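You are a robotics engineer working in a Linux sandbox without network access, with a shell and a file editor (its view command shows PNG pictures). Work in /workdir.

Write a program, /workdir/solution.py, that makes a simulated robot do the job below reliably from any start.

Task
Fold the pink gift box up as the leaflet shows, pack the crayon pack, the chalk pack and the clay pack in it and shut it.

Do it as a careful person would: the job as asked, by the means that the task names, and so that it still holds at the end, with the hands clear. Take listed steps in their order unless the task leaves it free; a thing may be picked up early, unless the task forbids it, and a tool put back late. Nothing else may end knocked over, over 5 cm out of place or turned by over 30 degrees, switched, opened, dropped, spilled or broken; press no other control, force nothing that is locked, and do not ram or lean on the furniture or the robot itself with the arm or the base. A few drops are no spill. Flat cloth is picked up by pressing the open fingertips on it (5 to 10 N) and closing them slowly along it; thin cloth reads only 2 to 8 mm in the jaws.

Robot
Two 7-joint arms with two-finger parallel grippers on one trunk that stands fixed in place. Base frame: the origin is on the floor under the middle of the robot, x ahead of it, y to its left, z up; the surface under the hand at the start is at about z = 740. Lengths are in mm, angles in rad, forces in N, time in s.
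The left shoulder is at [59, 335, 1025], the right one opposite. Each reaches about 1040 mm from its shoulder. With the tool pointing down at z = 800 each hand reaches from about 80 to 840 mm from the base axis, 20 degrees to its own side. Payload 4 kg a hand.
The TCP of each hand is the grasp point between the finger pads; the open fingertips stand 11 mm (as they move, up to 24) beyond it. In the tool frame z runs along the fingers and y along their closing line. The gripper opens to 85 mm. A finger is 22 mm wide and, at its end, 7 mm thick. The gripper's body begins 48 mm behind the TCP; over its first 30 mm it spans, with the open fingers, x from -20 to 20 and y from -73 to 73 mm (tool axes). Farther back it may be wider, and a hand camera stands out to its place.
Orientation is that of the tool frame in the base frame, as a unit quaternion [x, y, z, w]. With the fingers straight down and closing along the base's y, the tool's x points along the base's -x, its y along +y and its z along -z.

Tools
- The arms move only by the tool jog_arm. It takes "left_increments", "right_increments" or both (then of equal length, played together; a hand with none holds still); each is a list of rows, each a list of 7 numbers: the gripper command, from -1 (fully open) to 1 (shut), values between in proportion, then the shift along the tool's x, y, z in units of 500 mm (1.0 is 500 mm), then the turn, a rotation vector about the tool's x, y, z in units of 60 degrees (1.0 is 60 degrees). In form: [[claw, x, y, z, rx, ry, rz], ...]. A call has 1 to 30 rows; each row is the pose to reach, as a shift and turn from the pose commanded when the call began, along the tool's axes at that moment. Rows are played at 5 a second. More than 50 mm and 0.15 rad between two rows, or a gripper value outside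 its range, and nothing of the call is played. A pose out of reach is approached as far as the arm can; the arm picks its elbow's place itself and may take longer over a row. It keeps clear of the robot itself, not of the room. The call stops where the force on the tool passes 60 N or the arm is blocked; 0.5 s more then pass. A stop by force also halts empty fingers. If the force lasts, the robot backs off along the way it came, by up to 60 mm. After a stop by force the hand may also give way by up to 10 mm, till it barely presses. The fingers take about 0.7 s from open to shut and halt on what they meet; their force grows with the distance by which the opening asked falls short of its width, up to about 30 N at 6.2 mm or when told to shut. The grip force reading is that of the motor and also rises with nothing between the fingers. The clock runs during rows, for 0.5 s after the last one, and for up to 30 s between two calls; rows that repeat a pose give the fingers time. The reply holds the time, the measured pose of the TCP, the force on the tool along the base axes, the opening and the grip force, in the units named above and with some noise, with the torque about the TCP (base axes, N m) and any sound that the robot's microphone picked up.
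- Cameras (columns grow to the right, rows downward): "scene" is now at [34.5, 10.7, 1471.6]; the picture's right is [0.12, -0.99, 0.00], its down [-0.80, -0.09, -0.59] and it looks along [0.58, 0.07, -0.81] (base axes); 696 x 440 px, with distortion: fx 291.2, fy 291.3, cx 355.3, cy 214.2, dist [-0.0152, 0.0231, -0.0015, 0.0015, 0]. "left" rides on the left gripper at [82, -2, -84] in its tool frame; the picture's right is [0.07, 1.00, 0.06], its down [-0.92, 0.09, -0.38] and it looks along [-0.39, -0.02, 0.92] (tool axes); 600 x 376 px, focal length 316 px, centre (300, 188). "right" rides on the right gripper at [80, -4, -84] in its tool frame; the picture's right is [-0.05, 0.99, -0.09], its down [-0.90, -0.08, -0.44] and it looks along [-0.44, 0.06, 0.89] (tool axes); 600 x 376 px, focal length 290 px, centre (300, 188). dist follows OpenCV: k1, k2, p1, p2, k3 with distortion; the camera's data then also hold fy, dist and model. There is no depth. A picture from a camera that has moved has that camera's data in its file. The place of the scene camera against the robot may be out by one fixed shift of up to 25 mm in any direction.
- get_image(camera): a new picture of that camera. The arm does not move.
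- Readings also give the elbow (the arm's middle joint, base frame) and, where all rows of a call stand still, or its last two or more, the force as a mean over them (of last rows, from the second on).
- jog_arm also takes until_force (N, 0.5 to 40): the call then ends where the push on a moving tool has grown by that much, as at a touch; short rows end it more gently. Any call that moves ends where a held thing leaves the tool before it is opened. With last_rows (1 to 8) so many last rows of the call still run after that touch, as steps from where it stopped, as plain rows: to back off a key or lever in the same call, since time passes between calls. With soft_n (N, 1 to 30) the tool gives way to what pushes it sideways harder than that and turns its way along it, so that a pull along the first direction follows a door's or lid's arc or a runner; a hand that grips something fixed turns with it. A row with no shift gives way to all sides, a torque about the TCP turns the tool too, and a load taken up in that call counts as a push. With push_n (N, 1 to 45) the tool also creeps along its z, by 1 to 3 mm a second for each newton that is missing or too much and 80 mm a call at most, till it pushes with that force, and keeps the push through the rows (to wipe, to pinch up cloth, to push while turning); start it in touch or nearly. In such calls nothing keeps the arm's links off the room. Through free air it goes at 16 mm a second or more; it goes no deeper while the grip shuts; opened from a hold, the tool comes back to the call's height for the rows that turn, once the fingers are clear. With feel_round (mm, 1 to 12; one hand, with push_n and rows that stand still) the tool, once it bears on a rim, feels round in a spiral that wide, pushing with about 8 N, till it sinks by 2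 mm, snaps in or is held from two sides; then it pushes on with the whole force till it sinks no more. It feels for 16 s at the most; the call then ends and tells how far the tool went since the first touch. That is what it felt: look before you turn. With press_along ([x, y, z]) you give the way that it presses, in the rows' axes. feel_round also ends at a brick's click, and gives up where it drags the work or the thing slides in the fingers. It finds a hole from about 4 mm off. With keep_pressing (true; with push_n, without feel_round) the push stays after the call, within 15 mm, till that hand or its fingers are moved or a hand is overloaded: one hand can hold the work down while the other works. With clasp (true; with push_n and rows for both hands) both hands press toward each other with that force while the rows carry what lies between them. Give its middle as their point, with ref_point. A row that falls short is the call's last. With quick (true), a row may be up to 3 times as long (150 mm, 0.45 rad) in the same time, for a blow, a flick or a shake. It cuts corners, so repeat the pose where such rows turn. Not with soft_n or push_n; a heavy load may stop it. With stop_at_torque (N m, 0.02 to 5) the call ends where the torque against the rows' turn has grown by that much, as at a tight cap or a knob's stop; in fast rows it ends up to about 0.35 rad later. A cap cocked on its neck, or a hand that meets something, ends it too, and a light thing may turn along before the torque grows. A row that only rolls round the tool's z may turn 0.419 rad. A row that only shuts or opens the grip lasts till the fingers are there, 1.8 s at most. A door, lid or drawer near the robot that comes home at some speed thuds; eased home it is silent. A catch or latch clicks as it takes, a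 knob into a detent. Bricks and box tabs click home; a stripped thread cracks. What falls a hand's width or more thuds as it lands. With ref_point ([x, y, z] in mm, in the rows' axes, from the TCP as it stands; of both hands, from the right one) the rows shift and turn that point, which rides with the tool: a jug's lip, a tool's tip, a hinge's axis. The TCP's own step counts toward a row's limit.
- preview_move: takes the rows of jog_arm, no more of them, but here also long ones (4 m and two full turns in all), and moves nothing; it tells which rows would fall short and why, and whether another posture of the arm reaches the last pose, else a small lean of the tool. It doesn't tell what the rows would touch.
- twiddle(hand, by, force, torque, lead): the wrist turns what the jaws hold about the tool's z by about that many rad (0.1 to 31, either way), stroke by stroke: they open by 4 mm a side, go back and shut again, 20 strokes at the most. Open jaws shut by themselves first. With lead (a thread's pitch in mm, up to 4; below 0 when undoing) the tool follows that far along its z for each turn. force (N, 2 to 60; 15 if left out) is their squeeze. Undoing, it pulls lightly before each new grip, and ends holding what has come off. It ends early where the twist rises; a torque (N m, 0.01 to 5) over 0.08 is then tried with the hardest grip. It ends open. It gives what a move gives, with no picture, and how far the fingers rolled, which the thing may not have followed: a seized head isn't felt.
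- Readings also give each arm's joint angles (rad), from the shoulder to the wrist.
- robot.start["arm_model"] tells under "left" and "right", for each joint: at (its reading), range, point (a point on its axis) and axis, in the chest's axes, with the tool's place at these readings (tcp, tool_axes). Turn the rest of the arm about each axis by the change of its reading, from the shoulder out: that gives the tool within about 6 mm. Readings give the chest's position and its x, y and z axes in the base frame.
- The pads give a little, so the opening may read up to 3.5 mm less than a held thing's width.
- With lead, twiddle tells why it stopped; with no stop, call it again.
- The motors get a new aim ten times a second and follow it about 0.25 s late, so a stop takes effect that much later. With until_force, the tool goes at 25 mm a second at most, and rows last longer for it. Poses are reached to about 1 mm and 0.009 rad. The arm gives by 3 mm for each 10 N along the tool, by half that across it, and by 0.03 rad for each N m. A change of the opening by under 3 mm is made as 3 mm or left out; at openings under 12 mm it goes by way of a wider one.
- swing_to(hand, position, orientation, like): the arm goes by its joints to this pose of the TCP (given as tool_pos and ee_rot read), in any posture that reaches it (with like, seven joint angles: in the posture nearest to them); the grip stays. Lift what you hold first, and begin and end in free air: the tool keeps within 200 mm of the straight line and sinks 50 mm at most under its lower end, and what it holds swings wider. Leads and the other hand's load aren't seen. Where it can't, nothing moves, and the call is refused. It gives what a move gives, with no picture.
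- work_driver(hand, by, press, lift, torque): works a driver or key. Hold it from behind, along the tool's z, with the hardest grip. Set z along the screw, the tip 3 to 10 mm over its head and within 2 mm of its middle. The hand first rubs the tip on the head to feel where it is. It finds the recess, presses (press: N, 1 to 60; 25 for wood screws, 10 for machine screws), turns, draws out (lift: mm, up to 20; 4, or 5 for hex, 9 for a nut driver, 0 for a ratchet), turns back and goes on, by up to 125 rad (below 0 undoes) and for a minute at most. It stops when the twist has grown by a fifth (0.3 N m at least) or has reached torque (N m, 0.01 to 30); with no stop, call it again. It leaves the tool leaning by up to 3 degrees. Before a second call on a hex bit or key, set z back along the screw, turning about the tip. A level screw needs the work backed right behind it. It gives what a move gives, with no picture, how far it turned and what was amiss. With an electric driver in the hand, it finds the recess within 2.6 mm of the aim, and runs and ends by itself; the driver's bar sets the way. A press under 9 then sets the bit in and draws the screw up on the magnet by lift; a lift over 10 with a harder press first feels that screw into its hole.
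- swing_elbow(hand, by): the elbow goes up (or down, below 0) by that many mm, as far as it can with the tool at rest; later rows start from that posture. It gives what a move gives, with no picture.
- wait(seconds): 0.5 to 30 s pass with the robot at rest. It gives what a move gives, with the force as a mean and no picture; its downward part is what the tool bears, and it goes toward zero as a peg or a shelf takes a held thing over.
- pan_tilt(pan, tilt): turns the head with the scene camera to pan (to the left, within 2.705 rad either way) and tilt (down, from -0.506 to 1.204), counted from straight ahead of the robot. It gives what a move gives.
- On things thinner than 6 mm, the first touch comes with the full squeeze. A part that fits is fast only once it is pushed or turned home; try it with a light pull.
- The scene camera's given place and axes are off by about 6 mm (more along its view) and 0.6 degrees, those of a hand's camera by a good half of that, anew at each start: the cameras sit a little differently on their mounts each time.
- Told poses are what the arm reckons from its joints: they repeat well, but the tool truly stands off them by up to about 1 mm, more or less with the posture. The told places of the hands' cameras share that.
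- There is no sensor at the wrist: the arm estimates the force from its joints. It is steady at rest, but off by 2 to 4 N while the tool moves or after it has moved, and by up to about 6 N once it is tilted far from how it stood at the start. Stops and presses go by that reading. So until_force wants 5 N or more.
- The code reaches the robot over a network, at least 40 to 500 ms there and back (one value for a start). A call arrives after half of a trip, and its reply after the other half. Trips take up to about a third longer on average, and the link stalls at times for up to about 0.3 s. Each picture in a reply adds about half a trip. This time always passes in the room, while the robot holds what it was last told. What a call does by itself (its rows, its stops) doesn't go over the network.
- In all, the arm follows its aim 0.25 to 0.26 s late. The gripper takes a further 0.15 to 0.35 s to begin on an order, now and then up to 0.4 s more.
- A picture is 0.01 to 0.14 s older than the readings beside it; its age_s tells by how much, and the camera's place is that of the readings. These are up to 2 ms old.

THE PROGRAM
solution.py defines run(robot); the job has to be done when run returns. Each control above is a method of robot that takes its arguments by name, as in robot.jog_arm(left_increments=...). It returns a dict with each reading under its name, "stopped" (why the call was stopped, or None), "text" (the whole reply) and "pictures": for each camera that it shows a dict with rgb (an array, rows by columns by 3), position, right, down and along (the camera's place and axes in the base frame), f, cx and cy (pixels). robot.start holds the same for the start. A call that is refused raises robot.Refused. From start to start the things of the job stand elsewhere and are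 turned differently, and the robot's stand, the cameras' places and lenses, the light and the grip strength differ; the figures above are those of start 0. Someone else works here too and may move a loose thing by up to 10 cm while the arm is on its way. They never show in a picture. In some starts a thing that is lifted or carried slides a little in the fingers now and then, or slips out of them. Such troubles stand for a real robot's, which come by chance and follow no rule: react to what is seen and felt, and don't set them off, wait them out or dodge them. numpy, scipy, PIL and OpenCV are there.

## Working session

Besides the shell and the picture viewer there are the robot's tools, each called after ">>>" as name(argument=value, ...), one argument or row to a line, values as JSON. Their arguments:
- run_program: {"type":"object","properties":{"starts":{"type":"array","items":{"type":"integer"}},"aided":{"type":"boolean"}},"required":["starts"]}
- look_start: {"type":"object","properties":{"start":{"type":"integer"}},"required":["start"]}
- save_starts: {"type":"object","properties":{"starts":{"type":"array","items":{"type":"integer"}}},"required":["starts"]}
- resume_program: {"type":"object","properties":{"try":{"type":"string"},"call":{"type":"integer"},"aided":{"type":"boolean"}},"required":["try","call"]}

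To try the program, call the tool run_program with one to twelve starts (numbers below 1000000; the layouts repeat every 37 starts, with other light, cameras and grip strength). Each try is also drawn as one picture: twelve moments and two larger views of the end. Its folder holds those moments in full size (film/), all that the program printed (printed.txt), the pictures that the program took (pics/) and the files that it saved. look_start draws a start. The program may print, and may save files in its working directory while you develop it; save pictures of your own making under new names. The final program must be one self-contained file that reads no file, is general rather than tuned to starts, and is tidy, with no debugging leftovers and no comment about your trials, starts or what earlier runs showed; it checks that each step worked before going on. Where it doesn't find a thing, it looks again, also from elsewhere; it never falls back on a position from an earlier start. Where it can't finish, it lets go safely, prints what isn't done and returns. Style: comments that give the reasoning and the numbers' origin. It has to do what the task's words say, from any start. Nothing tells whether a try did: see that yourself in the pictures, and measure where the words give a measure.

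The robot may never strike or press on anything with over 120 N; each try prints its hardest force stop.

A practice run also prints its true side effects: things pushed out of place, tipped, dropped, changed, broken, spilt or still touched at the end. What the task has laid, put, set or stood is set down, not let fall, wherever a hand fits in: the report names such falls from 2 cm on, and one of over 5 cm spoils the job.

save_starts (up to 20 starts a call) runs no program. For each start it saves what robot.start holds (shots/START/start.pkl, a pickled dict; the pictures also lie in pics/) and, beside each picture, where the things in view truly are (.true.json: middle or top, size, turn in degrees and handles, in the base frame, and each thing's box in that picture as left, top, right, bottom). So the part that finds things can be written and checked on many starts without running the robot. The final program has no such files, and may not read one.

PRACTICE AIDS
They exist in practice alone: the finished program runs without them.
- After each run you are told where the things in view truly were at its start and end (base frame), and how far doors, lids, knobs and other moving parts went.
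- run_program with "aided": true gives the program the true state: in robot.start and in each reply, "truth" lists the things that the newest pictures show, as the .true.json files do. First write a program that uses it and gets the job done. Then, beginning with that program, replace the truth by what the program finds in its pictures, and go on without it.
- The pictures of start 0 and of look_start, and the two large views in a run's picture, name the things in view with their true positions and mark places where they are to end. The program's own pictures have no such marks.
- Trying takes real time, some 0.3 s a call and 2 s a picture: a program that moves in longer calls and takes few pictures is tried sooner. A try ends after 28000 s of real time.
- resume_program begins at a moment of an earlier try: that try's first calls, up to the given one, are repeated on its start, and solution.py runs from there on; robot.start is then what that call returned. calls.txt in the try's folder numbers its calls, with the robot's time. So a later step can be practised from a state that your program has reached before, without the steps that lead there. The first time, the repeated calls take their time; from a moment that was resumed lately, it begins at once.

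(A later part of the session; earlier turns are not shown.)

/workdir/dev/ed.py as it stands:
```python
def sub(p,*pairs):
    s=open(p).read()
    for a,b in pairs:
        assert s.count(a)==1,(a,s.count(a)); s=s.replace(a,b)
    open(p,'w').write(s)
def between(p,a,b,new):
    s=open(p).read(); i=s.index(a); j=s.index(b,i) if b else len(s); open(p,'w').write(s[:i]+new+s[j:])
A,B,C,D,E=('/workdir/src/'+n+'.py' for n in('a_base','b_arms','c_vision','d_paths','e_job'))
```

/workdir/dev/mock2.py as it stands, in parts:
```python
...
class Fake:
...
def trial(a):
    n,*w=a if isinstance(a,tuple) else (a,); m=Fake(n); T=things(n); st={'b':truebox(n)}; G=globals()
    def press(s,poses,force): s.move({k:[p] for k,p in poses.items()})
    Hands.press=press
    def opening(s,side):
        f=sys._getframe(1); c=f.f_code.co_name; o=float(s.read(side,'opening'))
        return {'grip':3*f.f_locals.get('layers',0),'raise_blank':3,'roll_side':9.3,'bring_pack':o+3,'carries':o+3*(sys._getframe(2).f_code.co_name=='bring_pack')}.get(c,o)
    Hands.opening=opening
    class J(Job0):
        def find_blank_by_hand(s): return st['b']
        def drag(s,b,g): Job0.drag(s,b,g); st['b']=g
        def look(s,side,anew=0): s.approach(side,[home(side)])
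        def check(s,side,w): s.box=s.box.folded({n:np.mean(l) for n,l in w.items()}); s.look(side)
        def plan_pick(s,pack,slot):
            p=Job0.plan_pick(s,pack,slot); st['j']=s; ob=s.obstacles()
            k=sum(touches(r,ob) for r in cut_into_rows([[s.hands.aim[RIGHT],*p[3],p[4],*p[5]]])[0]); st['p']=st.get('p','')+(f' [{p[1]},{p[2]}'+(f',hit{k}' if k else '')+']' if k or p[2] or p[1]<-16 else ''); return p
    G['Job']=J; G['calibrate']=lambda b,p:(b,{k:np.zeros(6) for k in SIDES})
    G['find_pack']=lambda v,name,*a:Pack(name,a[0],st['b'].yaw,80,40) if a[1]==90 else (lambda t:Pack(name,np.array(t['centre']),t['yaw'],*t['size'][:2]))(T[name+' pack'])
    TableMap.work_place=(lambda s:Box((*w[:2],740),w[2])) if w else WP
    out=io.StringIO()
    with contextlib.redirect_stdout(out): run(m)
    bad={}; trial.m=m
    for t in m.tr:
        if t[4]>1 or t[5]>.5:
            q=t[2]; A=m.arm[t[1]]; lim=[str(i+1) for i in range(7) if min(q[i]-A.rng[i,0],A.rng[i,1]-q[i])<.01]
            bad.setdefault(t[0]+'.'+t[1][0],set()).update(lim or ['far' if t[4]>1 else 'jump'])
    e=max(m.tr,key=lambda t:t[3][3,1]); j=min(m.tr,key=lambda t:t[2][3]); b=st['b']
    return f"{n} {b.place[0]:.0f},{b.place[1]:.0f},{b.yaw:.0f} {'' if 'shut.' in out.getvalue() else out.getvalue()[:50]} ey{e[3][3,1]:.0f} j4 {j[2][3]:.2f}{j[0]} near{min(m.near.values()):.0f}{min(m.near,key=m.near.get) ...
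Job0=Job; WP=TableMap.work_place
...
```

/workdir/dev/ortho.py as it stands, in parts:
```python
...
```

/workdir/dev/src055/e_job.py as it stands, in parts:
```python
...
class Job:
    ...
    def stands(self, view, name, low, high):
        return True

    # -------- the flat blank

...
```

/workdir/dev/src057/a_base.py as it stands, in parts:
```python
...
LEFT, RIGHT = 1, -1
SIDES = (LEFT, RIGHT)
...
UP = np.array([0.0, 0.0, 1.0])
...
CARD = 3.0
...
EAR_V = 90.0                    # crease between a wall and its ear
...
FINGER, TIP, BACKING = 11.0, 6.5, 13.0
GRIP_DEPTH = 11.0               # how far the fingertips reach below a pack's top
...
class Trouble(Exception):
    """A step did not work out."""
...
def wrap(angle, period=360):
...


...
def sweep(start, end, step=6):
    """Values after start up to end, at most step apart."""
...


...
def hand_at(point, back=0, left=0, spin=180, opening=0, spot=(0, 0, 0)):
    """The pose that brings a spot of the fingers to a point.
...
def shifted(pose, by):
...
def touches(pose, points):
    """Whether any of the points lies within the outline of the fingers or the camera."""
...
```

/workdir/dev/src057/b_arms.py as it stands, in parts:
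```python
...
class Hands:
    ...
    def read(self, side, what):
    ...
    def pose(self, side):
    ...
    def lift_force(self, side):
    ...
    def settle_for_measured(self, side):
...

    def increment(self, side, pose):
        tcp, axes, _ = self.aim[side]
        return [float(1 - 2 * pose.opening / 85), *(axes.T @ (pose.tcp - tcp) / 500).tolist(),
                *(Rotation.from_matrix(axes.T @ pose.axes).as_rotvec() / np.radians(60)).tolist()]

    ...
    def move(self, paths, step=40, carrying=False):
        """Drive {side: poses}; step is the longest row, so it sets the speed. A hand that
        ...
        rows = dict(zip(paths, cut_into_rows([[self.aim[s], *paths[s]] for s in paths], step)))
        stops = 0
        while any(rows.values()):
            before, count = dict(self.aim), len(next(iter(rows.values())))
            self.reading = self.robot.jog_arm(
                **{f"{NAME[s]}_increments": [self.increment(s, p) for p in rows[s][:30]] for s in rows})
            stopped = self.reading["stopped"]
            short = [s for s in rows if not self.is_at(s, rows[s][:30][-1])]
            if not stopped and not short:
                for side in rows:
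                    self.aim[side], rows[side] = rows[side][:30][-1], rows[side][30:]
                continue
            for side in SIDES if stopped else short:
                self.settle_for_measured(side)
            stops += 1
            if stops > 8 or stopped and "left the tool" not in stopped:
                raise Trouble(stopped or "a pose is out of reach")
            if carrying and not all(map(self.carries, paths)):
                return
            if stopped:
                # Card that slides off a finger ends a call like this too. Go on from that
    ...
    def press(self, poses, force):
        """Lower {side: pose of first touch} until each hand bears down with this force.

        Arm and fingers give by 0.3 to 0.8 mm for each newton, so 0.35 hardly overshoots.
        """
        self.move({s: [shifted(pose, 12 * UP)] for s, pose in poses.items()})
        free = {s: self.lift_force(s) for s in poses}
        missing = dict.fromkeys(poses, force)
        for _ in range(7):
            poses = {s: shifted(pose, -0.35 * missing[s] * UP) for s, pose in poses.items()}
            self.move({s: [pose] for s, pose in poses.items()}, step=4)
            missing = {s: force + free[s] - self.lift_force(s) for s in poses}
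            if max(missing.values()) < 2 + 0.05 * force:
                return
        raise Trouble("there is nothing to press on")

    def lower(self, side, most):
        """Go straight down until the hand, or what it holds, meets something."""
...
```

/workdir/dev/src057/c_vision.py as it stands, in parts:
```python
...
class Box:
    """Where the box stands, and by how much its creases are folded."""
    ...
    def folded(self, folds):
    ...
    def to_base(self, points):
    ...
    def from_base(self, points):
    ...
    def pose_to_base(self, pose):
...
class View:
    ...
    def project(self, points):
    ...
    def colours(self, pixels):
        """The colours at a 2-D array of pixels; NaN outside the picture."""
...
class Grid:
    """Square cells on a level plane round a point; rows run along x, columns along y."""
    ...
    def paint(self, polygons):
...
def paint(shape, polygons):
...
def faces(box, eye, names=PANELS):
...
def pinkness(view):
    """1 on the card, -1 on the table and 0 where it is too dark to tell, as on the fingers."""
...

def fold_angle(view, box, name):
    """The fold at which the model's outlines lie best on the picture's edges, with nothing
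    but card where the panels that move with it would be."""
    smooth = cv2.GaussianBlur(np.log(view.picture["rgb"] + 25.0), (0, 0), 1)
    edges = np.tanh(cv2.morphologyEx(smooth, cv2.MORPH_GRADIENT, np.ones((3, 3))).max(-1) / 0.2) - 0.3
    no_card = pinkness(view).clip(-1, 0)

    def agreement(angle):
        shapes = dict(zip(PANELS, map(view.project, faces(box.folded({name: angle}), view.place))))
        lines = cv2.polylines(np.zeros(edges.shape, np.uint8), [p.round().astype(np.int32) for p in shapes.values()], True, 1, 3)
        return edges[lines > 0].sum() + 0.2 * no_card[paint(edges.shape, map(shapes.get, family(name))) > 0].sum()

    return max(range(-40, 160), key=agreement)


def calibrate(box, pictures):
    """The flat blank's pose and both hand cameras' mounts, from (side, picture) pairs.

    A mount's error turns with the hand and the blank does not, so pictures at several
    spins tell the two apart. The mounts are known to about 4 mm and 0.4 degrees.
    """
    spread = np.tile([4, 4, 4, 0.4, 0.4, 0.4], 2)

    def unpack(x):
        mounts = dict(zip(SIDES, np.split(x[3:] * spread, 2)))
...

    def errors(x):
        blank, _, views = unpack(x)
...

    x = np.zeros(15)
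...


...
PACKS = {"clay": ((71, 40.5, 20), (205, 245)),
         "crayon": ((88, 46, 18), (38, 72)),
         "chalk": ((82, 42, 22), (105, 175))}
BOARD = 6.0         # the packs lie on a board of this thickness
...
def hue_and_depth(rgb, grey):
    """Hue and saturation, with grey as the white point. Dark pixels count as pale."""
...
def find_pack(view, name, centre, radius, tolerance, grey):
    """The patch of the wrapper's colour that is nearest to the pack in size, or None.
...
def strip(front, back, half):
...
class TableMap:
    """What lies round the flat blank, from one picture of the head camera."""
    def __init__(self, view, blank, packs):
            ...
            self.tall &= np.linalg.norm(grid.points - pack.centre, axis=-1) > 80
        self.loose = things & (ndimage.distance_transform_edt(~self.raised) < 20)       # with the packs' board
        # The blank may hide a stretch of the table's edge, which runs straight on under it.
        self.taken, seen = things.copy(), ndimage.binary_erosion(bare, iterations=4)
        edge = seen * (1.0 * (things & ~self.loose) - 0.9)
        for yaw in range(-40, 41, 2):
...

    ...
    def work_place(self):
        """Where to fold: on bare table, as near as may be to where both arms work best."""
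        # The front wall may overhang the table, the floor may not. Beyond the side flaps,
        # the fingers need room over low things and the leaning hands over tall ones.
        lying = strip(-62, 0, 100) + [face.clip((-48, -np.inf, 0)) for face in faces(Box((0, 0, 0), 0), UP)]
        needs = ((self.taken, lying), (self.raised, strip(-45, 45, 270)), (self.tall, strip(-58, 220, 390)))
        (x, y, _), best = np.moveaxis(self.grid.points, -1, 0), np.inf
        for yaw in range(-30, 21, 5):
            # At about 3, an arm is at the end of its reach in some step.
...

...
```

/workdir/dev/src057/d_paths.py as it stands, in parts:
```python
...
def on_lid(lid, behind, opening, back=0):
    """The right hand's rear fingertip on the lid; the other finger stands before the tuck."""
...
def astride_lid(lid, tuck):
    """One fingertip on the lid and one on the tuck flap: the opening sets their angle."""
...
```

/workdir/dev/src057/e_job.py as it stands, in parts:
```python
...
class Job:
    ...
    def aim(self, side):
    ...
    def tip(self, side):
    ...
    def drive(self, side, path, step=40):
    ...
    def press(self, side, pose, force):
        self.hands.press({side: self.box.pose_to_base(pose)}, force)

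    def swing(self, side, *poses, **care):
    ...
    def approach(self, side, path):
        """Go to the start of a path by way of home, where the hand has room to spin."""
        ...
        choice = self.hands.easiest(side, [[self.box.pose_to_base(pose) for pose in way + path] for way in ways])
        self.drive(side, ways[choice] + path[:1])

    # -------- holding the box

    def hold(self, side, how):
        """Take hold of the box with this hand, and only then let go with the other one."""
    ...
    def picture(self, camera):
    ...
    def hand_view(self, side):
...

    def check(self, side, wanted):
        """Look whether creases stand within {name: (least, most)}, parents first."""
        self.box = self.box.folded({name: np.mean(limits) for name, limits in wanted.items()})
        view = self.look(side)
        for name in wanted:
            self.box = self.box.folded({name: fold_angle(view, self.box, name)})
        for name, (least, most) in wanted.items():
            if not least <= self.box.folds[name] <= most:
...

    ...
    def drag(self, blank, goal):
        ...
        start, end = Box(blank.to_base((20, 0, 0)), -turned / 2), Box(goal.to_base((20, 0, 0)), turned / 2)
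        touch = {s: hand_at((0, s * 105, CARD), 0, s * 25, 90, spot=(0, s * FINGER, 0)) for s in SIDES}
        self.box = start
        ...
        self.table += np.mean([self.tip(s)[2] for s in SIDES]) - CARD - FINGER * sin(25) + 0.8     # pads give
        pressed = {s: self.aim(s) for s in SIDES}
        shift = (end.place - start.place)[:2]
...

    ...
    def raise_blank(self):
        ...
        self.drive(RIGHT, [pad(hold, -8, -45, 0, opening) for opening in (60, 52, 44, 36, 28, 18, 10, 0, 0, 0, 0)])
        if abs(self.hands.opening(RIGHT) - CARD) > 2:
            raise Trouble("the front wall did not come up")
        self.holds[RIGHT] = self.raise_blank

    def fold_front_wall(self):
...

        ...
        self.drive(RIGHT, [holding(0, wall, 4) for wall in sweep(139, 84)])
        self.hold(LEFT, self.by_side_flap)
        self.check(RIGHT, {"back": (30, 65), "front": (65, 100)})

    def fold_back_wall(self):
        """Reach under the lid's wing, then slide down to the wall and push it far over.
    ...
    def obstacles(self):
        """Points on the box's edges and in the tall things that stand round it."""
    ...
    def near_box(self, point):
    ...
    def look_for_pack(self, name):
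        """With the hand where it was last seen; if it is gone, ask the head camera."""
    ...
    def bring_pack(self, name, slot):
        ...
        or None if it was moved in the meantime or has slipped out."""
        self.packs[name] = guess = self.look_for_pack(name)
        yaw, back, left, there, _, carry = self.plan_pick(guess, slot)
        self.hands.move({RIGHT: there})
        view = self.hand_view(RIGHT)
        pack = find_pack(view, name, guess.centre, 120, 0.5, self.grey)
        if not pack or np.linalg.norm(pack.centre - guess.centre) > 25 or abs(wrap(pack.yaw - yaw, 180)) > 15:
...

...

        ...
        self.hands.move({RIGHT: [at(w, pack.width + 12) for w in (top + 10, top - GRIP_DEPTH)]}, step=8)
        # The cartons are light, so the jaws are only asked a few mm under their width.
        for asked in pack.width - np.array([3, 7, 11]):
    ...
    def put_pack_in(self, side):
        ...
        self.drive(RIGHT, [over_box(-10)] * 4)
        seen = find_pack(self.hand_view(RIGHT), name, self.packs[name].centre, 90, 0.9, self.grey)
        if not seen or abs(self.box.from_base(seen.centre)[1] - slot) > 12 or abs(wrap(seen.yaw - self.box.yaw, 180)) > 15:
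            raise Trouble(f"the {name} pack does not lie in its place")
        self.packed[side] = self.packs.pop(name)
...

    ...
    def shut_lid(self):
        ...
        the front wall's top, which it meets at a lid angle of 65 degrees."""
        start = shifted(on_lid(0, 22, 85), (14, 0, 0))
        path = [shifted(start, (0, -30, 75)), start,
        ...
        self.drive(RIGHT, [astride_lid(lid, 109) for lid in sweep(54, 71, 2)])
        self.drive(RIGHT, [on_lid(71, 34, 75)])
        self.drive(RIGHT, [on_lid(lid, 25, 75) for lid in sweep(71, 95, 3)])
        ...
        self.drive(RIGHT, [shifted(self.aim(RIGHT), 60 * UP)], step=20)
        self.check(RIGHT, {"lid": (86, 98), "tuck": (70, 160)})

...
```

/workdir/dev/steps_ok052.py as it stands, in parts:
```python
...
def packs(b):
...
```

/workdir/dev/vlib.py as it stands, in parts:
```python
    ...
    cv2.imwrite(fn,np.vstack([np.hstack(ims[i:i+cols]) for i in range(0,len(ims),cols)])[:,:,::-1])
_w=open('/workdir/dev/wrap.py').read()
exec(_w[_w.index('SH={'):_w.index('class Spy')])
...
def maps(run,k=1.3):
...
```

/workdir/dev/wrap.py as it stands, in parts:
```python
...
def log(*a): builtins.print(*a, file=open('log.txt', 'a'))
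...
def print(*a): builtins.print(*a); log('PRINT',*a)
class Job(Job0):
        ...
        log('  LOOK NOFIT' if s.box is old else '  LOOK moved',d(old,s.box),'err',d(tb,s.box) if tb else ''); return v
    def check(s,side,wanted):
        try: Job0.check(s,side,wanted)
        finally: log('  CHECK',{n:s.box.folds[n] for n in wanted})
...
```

```bash
cd /workdir && cat > /tmp/e.py <<'E'
exec(open('/workdir/dev/ed.py').read())
sub(B,('''            if not stopped and not short:
                for side in rows:
                    self.aim[side], rows[side] = rows[side][:30][-1], rows[side][30:]
                continue
''','''            self.aim.update({s: rows[s][:30][-1] for s in rows})
            if not stopped and not short:
                rows = {s: rows[s][30:] for s in rows}
                continue
'''),('''    def increment(self, side, pose):''','''    def take_up_slack(self, side):
        """In free air a hand is where it was told, so more than noise is an error in its aim."""
        if np.linalg.norm(self.pose(side).tcp - self.aim[side].tcp) > 2.5:
            self.settle_for_measured(side)

    def increment(self, side, pose):'''),
('''        Arm and fingers give by 0.3 to 0.8 mm for each newton, so 0.35 hardly overshoots.
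''','''        Arm and fingers give by 0.3 to 0.8 mm for each newton, so 0.35 hardly overshoots.
        Tells whether there was something to press on.
'''),('''                return
        raise Trouble("there is nothing to press on")
''','''                return True
        return False
'''))
between(C,"def fold_angle(","def calibrate(",'''def fold_angle(view, box, name):
    """The fold at which the model covers the pink best, with its outlines on the card's edges."""
    smooth = cv2.GaussianBlur(np.log(view.picture["rgb"] + 25.0), (0, 0), 1)
    edges = np.tanh(cv2.morphologyEx(smooth, cv2.MORPH_GRADIENT, np.ones((3, 3))).max(-1) / 0.2) - 0.3
    pink = pinkness(view)
    edges = np.where(cv2.dilate(pink, np.ones((7, 7))) > 0.5, edges, edges.clip(max=0))

    def agreement(angle):
        shapes = [view.project(face) for face in faces(box.folded({name: angle}), view.place)]
        lines = cv2.polylines(np.zeros(edges.shape, np.uint8), [p.round().astype(np.int32) for p in shapes], True, 1, 3)
        return edges[lines > 0].sum() + 0.2 * pink[paint(pink.shape, shapes) > 0].sum()

    return max(range(-40, 97 if name == "lid" else 131), key=agreement)      # the lid stops on its wings


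def covered(view, points, grey):
    """The share of a 2-D array of points at which something other than card is seen."""
    hue, depth = hue_and_depth(view.colours(view.project(points)), grey)
    return 1 - np.mean((hue > 300) & (hue < 355) & (depth > 0.15))


''')
sub(C,('''        # The front wall may overhang the table, the floor may not. Beyond the side flaps,
        # the fingers need room over low things and the leaning hands over tall ones.
        lying = strip(-62, 0, 100) + [face.clip((-48, -np.inf, 0)) for face in faces(Box((0, 0, 0), 0), UP)]
        needs = ((self.taken, lying), (self.raised,''','''        # Flaps may overhang the table, but not the floor, nor where the left hand presses.
        # Beyond the side flaps, fingers need room over low things and hands over tall ones.
        needs = ((self.taken, strip(-62, 276, 100) + strip(-25, 25, 175)), (self.loose, faces(Box((0, 0, 0), 0), UP)),
                 (self.raised,'''),("for yaw in range(-30, 21, 5):","for yaw in range(-10, 11, 5):       # turned further, the arms get in each other's way"),
("self.loose = things & (ndimage.distance_transform_edt(~self.raised) < 20)       # with the packs' board",
 "loose = things & (ndimage.distance_transform_edt(~self.raised) < 20)        # with the packs' board\n        self.loose = ndimage.binary_dilation(loose, iterations=3)"),("(things & ~self.loose)","(things & ~loose)"))
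sub(E,('''        self.hands.press({side: self.box.pose_to_base(pose)}, force)
''','''        if not self.hands.press({side: self.box.pose_to_base(pose)}, force):
            raise Trouble("there is nothing to press on")
'''),('''        self.drive(side, ways[choice] + path[:1])
''','''        self.drive(side, ways[choice] + path[:1])
        self.hands.take_up_slack(side)
'''),('''        self.hands.move({RIGHT: there})
''','''        self.hands.move({RIGHT: there})
        self.hands.take_up_slack(RIGHT)
'''))
between(E,"        touch = {s: hand_at((0, s * 105","        pressed = {s",'''        self.box, touch = start, {}
        for side in SIDES:
            # Near its shoulder a hand leans away, so that the elbow need not fold up fully.
            point = (0, side * 105, CARD)
            distance = np.linalg.norm((start.to_base(point) - self.hands.model[side].points[1])[:2])
            back = np.interp(distance, (270, 400, 600, 750), (28, 0, 0, -15))
            spot = (np.sign(back) * TIP, side * FINGER, 0)
            touch[side] = start.pose_to_base(hand_at(point, back, side * 25, 90, spot=spot))
        self.hands.move({s: [shifted(touch[s], up * UP) for up in (150, 20)] for s in SIDES})
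        if not self.hands.press(touch, 12):
            raise Trouble("the fingers do not meet the table")
        self.table += np.mean([self.hands.pose(s).tcp[2] - touch[s].tcp[2] for s in SIDES]) + 0.8     # the pads give
''')
sub(E,('''        seen = find_pack(self.hand_view(RIGHT), name, self.packs[name].centre, 90, 0.9, self.grey)
        if not seen or abs(self.box.from_base(seen.centre)[1] - slot) > 12 or abs(wrap(seen.yaw - self.box.yaw, 180)) > 15:
''','''        top = self.box.to_base(Grid((4, slot, CARD + height), 16, 1).points)
        if covered(self.hand_view(RIGHT), top, self.grey) < 0.7:
'''),
('''        self.hold(LEFT, self.by_side_flap)
        self.check(RIGHT, {"back": (30, 65), "front": (65, 100)})
''','''        if abs(self.hands.opening(RIGHT) - CARD) > 2:
            raise Trouble("the front wall slipped out of the jaws")
        self.box = self.box.folded({"front": 80, "back": 42})
'''),('''        self.hold(LEFT, self.by_side_flap)
        self.approach(RIGHT, path)
''','''        self.hold(LEFT, self.by_side_flap)
        self.check(RIGHT, {"back": (26, 96), "front": (65, 100)})
        self.approach(RIGHT, path)
'''))
between(E,"        start = shifted(on_lid(0, 22, 85)","        self.drive(RIGHT, [on_lid(71, 34, 75)])",'''        def lowering(lid):
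            return on_lid(lid, 22 + lid / 4.5, 85, 0.45 * max(0, lid - 26))

        self.hold(LEFT, self.by_rim)
        self.check(RIGHT, {"lid": (-15, 96)})
        if self.box.folds["lid"] > 85:
            return
        first = np.clip(self.box.folds["lid"] - 5, 0, 50)
        path = [shifted(lowering(first), (14, -30, 75)), shifted(lowering(first), (14, 0, 0)),
                *map(lowering, sweep(first, 54))]
        self.approach(RIGHT, path)
        free = self.hands.lift_force(RIGHT)
        self.drive(RIGHT, path)
        self.drive(RIGHT, [astride_lid(54, tuck) for tuck in (35, 35, 35, *sweep(35, 100))])
        for tuck in (111, 120, 129):
            self.drive(RIGHT, [astride_lid(lid, tuck) for lid in (52, 52, 52, 52, *sweep(52, 71, 2))])
            if self.hands.lift_force(RIGHT) - free < 10:        # a flap that lands on the wall gives 18 N
                break
        else:
            raise Trouble("the tuck flap does not go in behind the front wall")
''')
sub(E,('''        self.check(RIGHT, {"lid": (86, 98), "tuck": (70, 160)})''','''        self.check(RIGHT, {"lid": (86, 96)}, given={"tuck": 90})'''),
('''    def check(self, side, wanted):
        """Look whether creases stand within {name: (least, most)}, parents first."""
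        self.box = self.box.folded({name: np.mean(limits) for name, limits in wanted.items()})
        view = self.look(side)
        for name in wanted:
            self.box = self.box.folded({name: fold_angle(view, self.box, name)})
''','''    def check(self, side, wanted, given=()):
        """Look whether creases stand within {name: (least, most)}, parents first. given
        holds the folds that are hidden if all is well."""
        self.box = self.box.folded({name: np.mean(limits) for name, limits in wanted.items()
                                    if not limits[0] <= self.box.folds.get(name, 0) <= limits[1]})
        view = self.look(side)
        for name in wanted:
            self.box = self.box.folded({name: fold_angle(view, self.box.folded(dict(given)), name)})
'''),('''        self.check(RIGHT, {"lid": (-15, 96)})
''','''        self.check(RIGHT, {"lid": (-15, 96)}, given={"tuck": 90} if self.box.folds["lid"] > 15 else {})
'''),('''        free = self.hands.lift_force(RIGHT)
        self.drive(RIGHT, path)
''','''        free = self.hands.lift_force(RIGHT)
        self.box = self.box.folded({"lid": 54})
        self.drive(RIGHT, path)
'''))
sub('/workdir/dev/wrap.py',("def check(s,side,wanted):\n        try: Job0.check(s,side,wanted)","def check(s,side,wanted,given=()):\n        try: Job0.check(s,side,wanted,given)"))
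sub('/workdir/dev/mock2.py',("def check(s,side,w): s.box=s.box.folded({n:np.mean(l) for n,l in w.items()})","def check(s,side,w,given=0): s.box=s.box.folded({n:np.mean(l) for n,l in w.items() if l[0]>0}|{'lid':0})"),("s.move({k:[p] for k,p in poses.items()})","s.move({k:[p] for k,p in poses.items()}); return True"),("G['Job']=J;","G['Job']=J; G['covered']=lambda *a:1;"))
E
python3 /tmp/e.py; export OMP_NUM_THREADS=1 OPENBLAS_NUM_THREADS=1; cat > /tmp/m.py <<'E'
exec(open('/workdir/dev/vlib.py').read())
W=TableMap.work_place
def w(s):
    g=W(s); print(g.place[:2],g.yaw,end=' '); return g
TableMap.work_place=w
maps('056'); maps('057_start[345]'); maps('057_start62')
E
python3 /tmp/m.py; python3 dev/mock2.py "[23,17,19,15,34,(1,470,150,0),11,30]" | sed 's/ near12[78][a-z_0-9]*//; s/bring_pack/bp/' | cut -c1-150
```

```text
[468. 150.] 0 6_start1 [100.  74. -18.]
[436. 266.] -5 _start12 [ 26. -44.  25.]
[548. 154.] -5 _start15 [ -78. -108.   11.]
[468. 150.] 0 _start16 [40. 80. 26.]
[448. 222.] 10 _start17 [134. -82.  10.]
[400. 282.] 5 _start19 [  0.  -0. -85.]
[568. 186.] 0 _start25 [-46. -76.  -2.]
[548. 182.] -5 _start34 [-36. -44.  -1.]
[496. 146.] 0 _start37 [ -4. -56.  18.]
[420. 250.] -5 _start49 [  4. -48.  25.]
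[568. 154.] -5 _start52 [-64. -96.  11.]
[472. 150.] 0 _start53 [44. 74. 26.]
[412. 294.] 0 _start56 [  0.  -0. -90.]
[472. 174.] 0 _start57 [-22.  14. -24.]
[572. 206.] 0 _start62 [-42. -74.  -2.]
23 437,160,3 Trying again: the front wall slipped out of the ja ey440 j4 1.05drag199 near192raise_blank263   J0
17 442,230,9 Trying again: the front wall slipped out of the ja ey462 j4 0.89fold_front_wall289 near184raise_blank263   J0
19 407,297,4 Trying again: the front wall slipped out of the ja ey551 j4 0.85raise_blank263 near166raise_blank263   J0
15 560,156,-6 Trying again: the front wall slipped out of the ja ey439 j4 0.53clear_hands602 near153raise_blank264   J0
34 552,191,-5 Trying again: the front wall slipped out of the ja ey453 j4 0.57clear_hands602 near141raise_blank264   J0
1 464,146,2 Trying again: the front wall slipped out of the ja ey427 j4 1.17fold_front_wall289 near187raise_blank263   J0
11 471,216,2 Trying again: the front wall slipped out of the ja ey462 j4 0.95drag190 near164raise_blank263   J0
30 469,155,-0 Trying again: the front wall slipped out of the ja ey432 j4 1.19fold_front_wall289 near176raise_blank263   J0
```

```bash
cd /workdir && cat > /tmp/e.py <<'E'
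exec(open('/workdir/dev/ed.py').read())
between(E,"        self.packs[name] = guess = self.look_for_pack(name)","        # The cartons are light",'''        self.packs[name] = self.look_for_pack(name)
        yaw, back, left, there, _, carry = self.plan_pick(self.packs[name], slot)

        def still_there(w, most):
            """Look from above, for a pack whose middle is w over the table."""
            before = self.packs[name]
            now = find_pack(self.hand_view(RIGHT), name, (*before.centre[:2], self.table + w), 120, 0.5, self.grey)
            self.packs[name] = now or before
            return now and np.linalg.norm((now.centre - before.centre)[:2]) < most and abs(wrap(now.yaw - yaw, 180)) < 15

        def at(w, opening, spot=(0, 0, 0)):
            frame = Box((*self.packs[name].centre[:2], self.table), yaw + wrap(self.packs[name].yaw - yaw, 180))
            return frame.pose_to_base(hand_at(w * UP, back, left, 180, opening, spot))

        self.hands.move({RIGHT: there})
        self.hands.take_up_slack(RIGHT)
        usual = PACKS[name][0][2]
        if not still_there(BOARD + usual / 2, 25):
            return None
        # A touch gives the pack's top, and with that its place free of parallax.
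        touch = at(BOARD + usual + 2, 0, (-FINGER, np.sign(left) * TIP, 0))
        touched = self.hands.press({RIGHT: touch}, 9)
        top = BOARD + usual + 2 + self.hands.pose(RIGHT).tcp[2] - touch.tcp[2]
        height = top - BOARD * (top > usual + BOARD / 2)
        touched = touched and height > usual - 6
        if touched and self.near_box(touch.tcp) and touches(at(top - GRIP_DEPTH, 56), self.obstacles()):
            # It has fallen too near a side wall for the open jaws, so draw it off the wall.
            v = self.tip(RIGHT)[1]
            self.drive(RIGHT, [shifted(self.aim(RIGHT), (0, -40 * np.sign(v if abs(v) < EAR_V else 1), 0))], step=5)
        self.hands.move({RIGHT: [shifted(self.hands.aim[RIGHT], 45 * UP), *[there[-1]] * 3]})
        if not touched or not still_there(top - height / 2, 8):
            return None
        pack = self.packs[name]
        self.hands.move({RIGHT: [at(top + 15, pack.width + 12)]})
        self.hands.move({RIGHT: [at(top - GRIP_DEPTH, pack.width + 12)]}, step=8)
''')
sub('/workdir/dev/mock2.py',("'raise_blank':3,","'raise_blank':3,'fold_front_wall':3,"))
E
python3 /tmp/e.py; export OMP_NUM_THREADS=1 OPENBLAS_NUM_THREADS=1;  python3 dev/mock2.py "[23,17,19,15,34,(25,572,206,0),11,30]" | sed 's/ near12[78][a-z_0-9]*//; s/bring_pack/bp/' | cut -c1-150; grep -h "bring_pack47[15]" runs/057*/log.txt | cut -c1-120 | sed 's/put_pack_in508.bring_pack//' | awk '{$1="";$2=""; print}' | head -40 | paste - - | cut -c1-170
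```

```text
23 437,160,3  ey499 j4 1.05bp500   J1
17 442,230,9  ey541 j4 0.77put_pack_in543 near126bp500   J0
19 407,297,4  ey568 j4 0.34put_pack_in543  [-25,0]  J0
15 560,156,-6  ey488 j4 0.61put_pack_in543   J0
34 552,191,-5  ey506 j4 0.39put_pack_in543   J0
25 576,212,0  ey521 j4 0.07fold_back_wall312  [-25,-10]  J0
11 471,216,2  ey524 j4 0.64bp500   J0
30 469,155,-0  ey489 j4 0.23bp488   J1
  471 |r 68,-330,14 w43.2	  471 |r 68,-330,14 w42.8
  475 clay0,27,87y-0t0 |r 3,26,85 w42.8	  471 |r 241,-309,14 w44.4
  471 |r 241,-310,14 w43.6	  475 cray1,-28,85y-0t0 |r 5,-28,85 w43.6
  471 |r 162,-312,15 w45.2	  471 |r 162,-312,15 w45.2
  475 chal-0,-0,85y-0t0 |r 5,-1,85 w45.2	  471 |r 112,-237,13 w41.2
  471 |r 112,-238,13 w40.5	  475 clay-0,26,87y1t0 |r 2,26,83 w40.5
  471 |r 185,-429,10 w49.9	  471 |r 186,-429,9 w49.2
  475 cray0,-28,89y-0t0 |r 3,-28,83 w49.2	  471 |r 165,-333,14 w43.9
  471 |r 165,-333,14 w43.7	  475 chal2,3,86y-0t0 |r 3,3,83 w43.7
  471 |r 65,-561,14 w43.7	  471 |r 66,-561,13 w42.9
  475 cray0,27,87y1t0 |r 3,28,84 w42.9	  471 |r -10,-509,16 w39.5
  471 |r -10,-509,16 w38.8	  475 chal2,-27,86y-0t0 |r 5,-27,84 w38.8
  471 |r -34,-425,14 w41.4	  471 |r -34,-426,14 w40.7
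  475 clay2,-2,88y-0t0 |r 5,-2,85 w40.7	  471 |r 241,-256,13 w38.4
  471 |r 241,-256,12 w37.7	  475 box-1,-1,0 y0 t0 clay1,28,88y0t0 |r 4,27,85 w37.7
  471 |r 71,-327,10 w43.7	  471 |r 71,-327,10 w42.5
  475 cray2,-26,89y0t0 |r 4,-27,84 w42.5	  471 |r 241,-278,15 w40.1
  471 |r 241,-278,15 w40.1	  475 chal-2,1,87y-0t0 |r 5,1,85 w40.1
  471 |r 93,-460,14 w43.7	  471 |r 93,-460,12 w42.0
  475 clay54,-250,56y0t0 |r 57,-251,52 w42.0	  475 clay1,27,88y0t0 |r 5,27,85 w42.0
```

```bash
cd /workdir && wc -l src/*.py && cat build.py && cat sum.sh last.sh
```

```text
  118 src/a_base.py
  245 src/b_arms.py
  415 src/c_vision.py
   84 src/d_paths.py
  655 src/e_job.py
 1517 total
# python3 build.py            -> final solution.py
# python3 build.py dev [first last [run]] [stub]  -> with logging wrapper (resume from run's state<first>.pkl)
import sys,glob,pickle,base64,zlib
a=sys.argv[1:]; fs=sorted(glob.glob('/workdir/src/*.py')); src=''.join(open(f).read() for f in fs)
if a:
    extra=[x for x in a[1:] if x.endswith('.py')]; a=[x for x in a if x not in extra]
    first,last=(int(a[1]),int(a[2])) if len(a)>2 else (0,99); st=''; n=0
    if first:
        d=sorted(glob.glob(f'/workdir/runs/{a[3]}*'))[0]; n,s=pickle.load(open(f'{d}/state{first}.pkl','rb')); st=base64.b64encode(zlib.compress(pickle.dumps(s))).decode(); print('resume',d.split('/')[-1],'call',n)
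    line0=''.join(open(f).read() for f in fs[:-1]).count('\n')
    src+=f"\nFIRST,LAST,CALL0,LINE0={first},{last},{n},{line0}\nSTATE='{st}'\n"+open('/workdir/dev/wrap.py').read()+''.join(open('/workdir/dev/'+x).read() for x in extra)
compile(src,'solution.py','exec'); open('/workdir/solution.py','w').write(src)
for d in /workdir/runs/$1*; do echo "#### $(basename $d) $(grep -c . $d/log.txt) lines"; awk '/^==/{s=$2" "$3} /PRINT|SHORT|LIM|Error|thud|crack/{print "  ["s"]",substr($0,1,170)}' $d/log.txt | head -${2:-8}; done
d=$(ls -d /workdir/runs/* | tail -1); cat $d/log.txt
```

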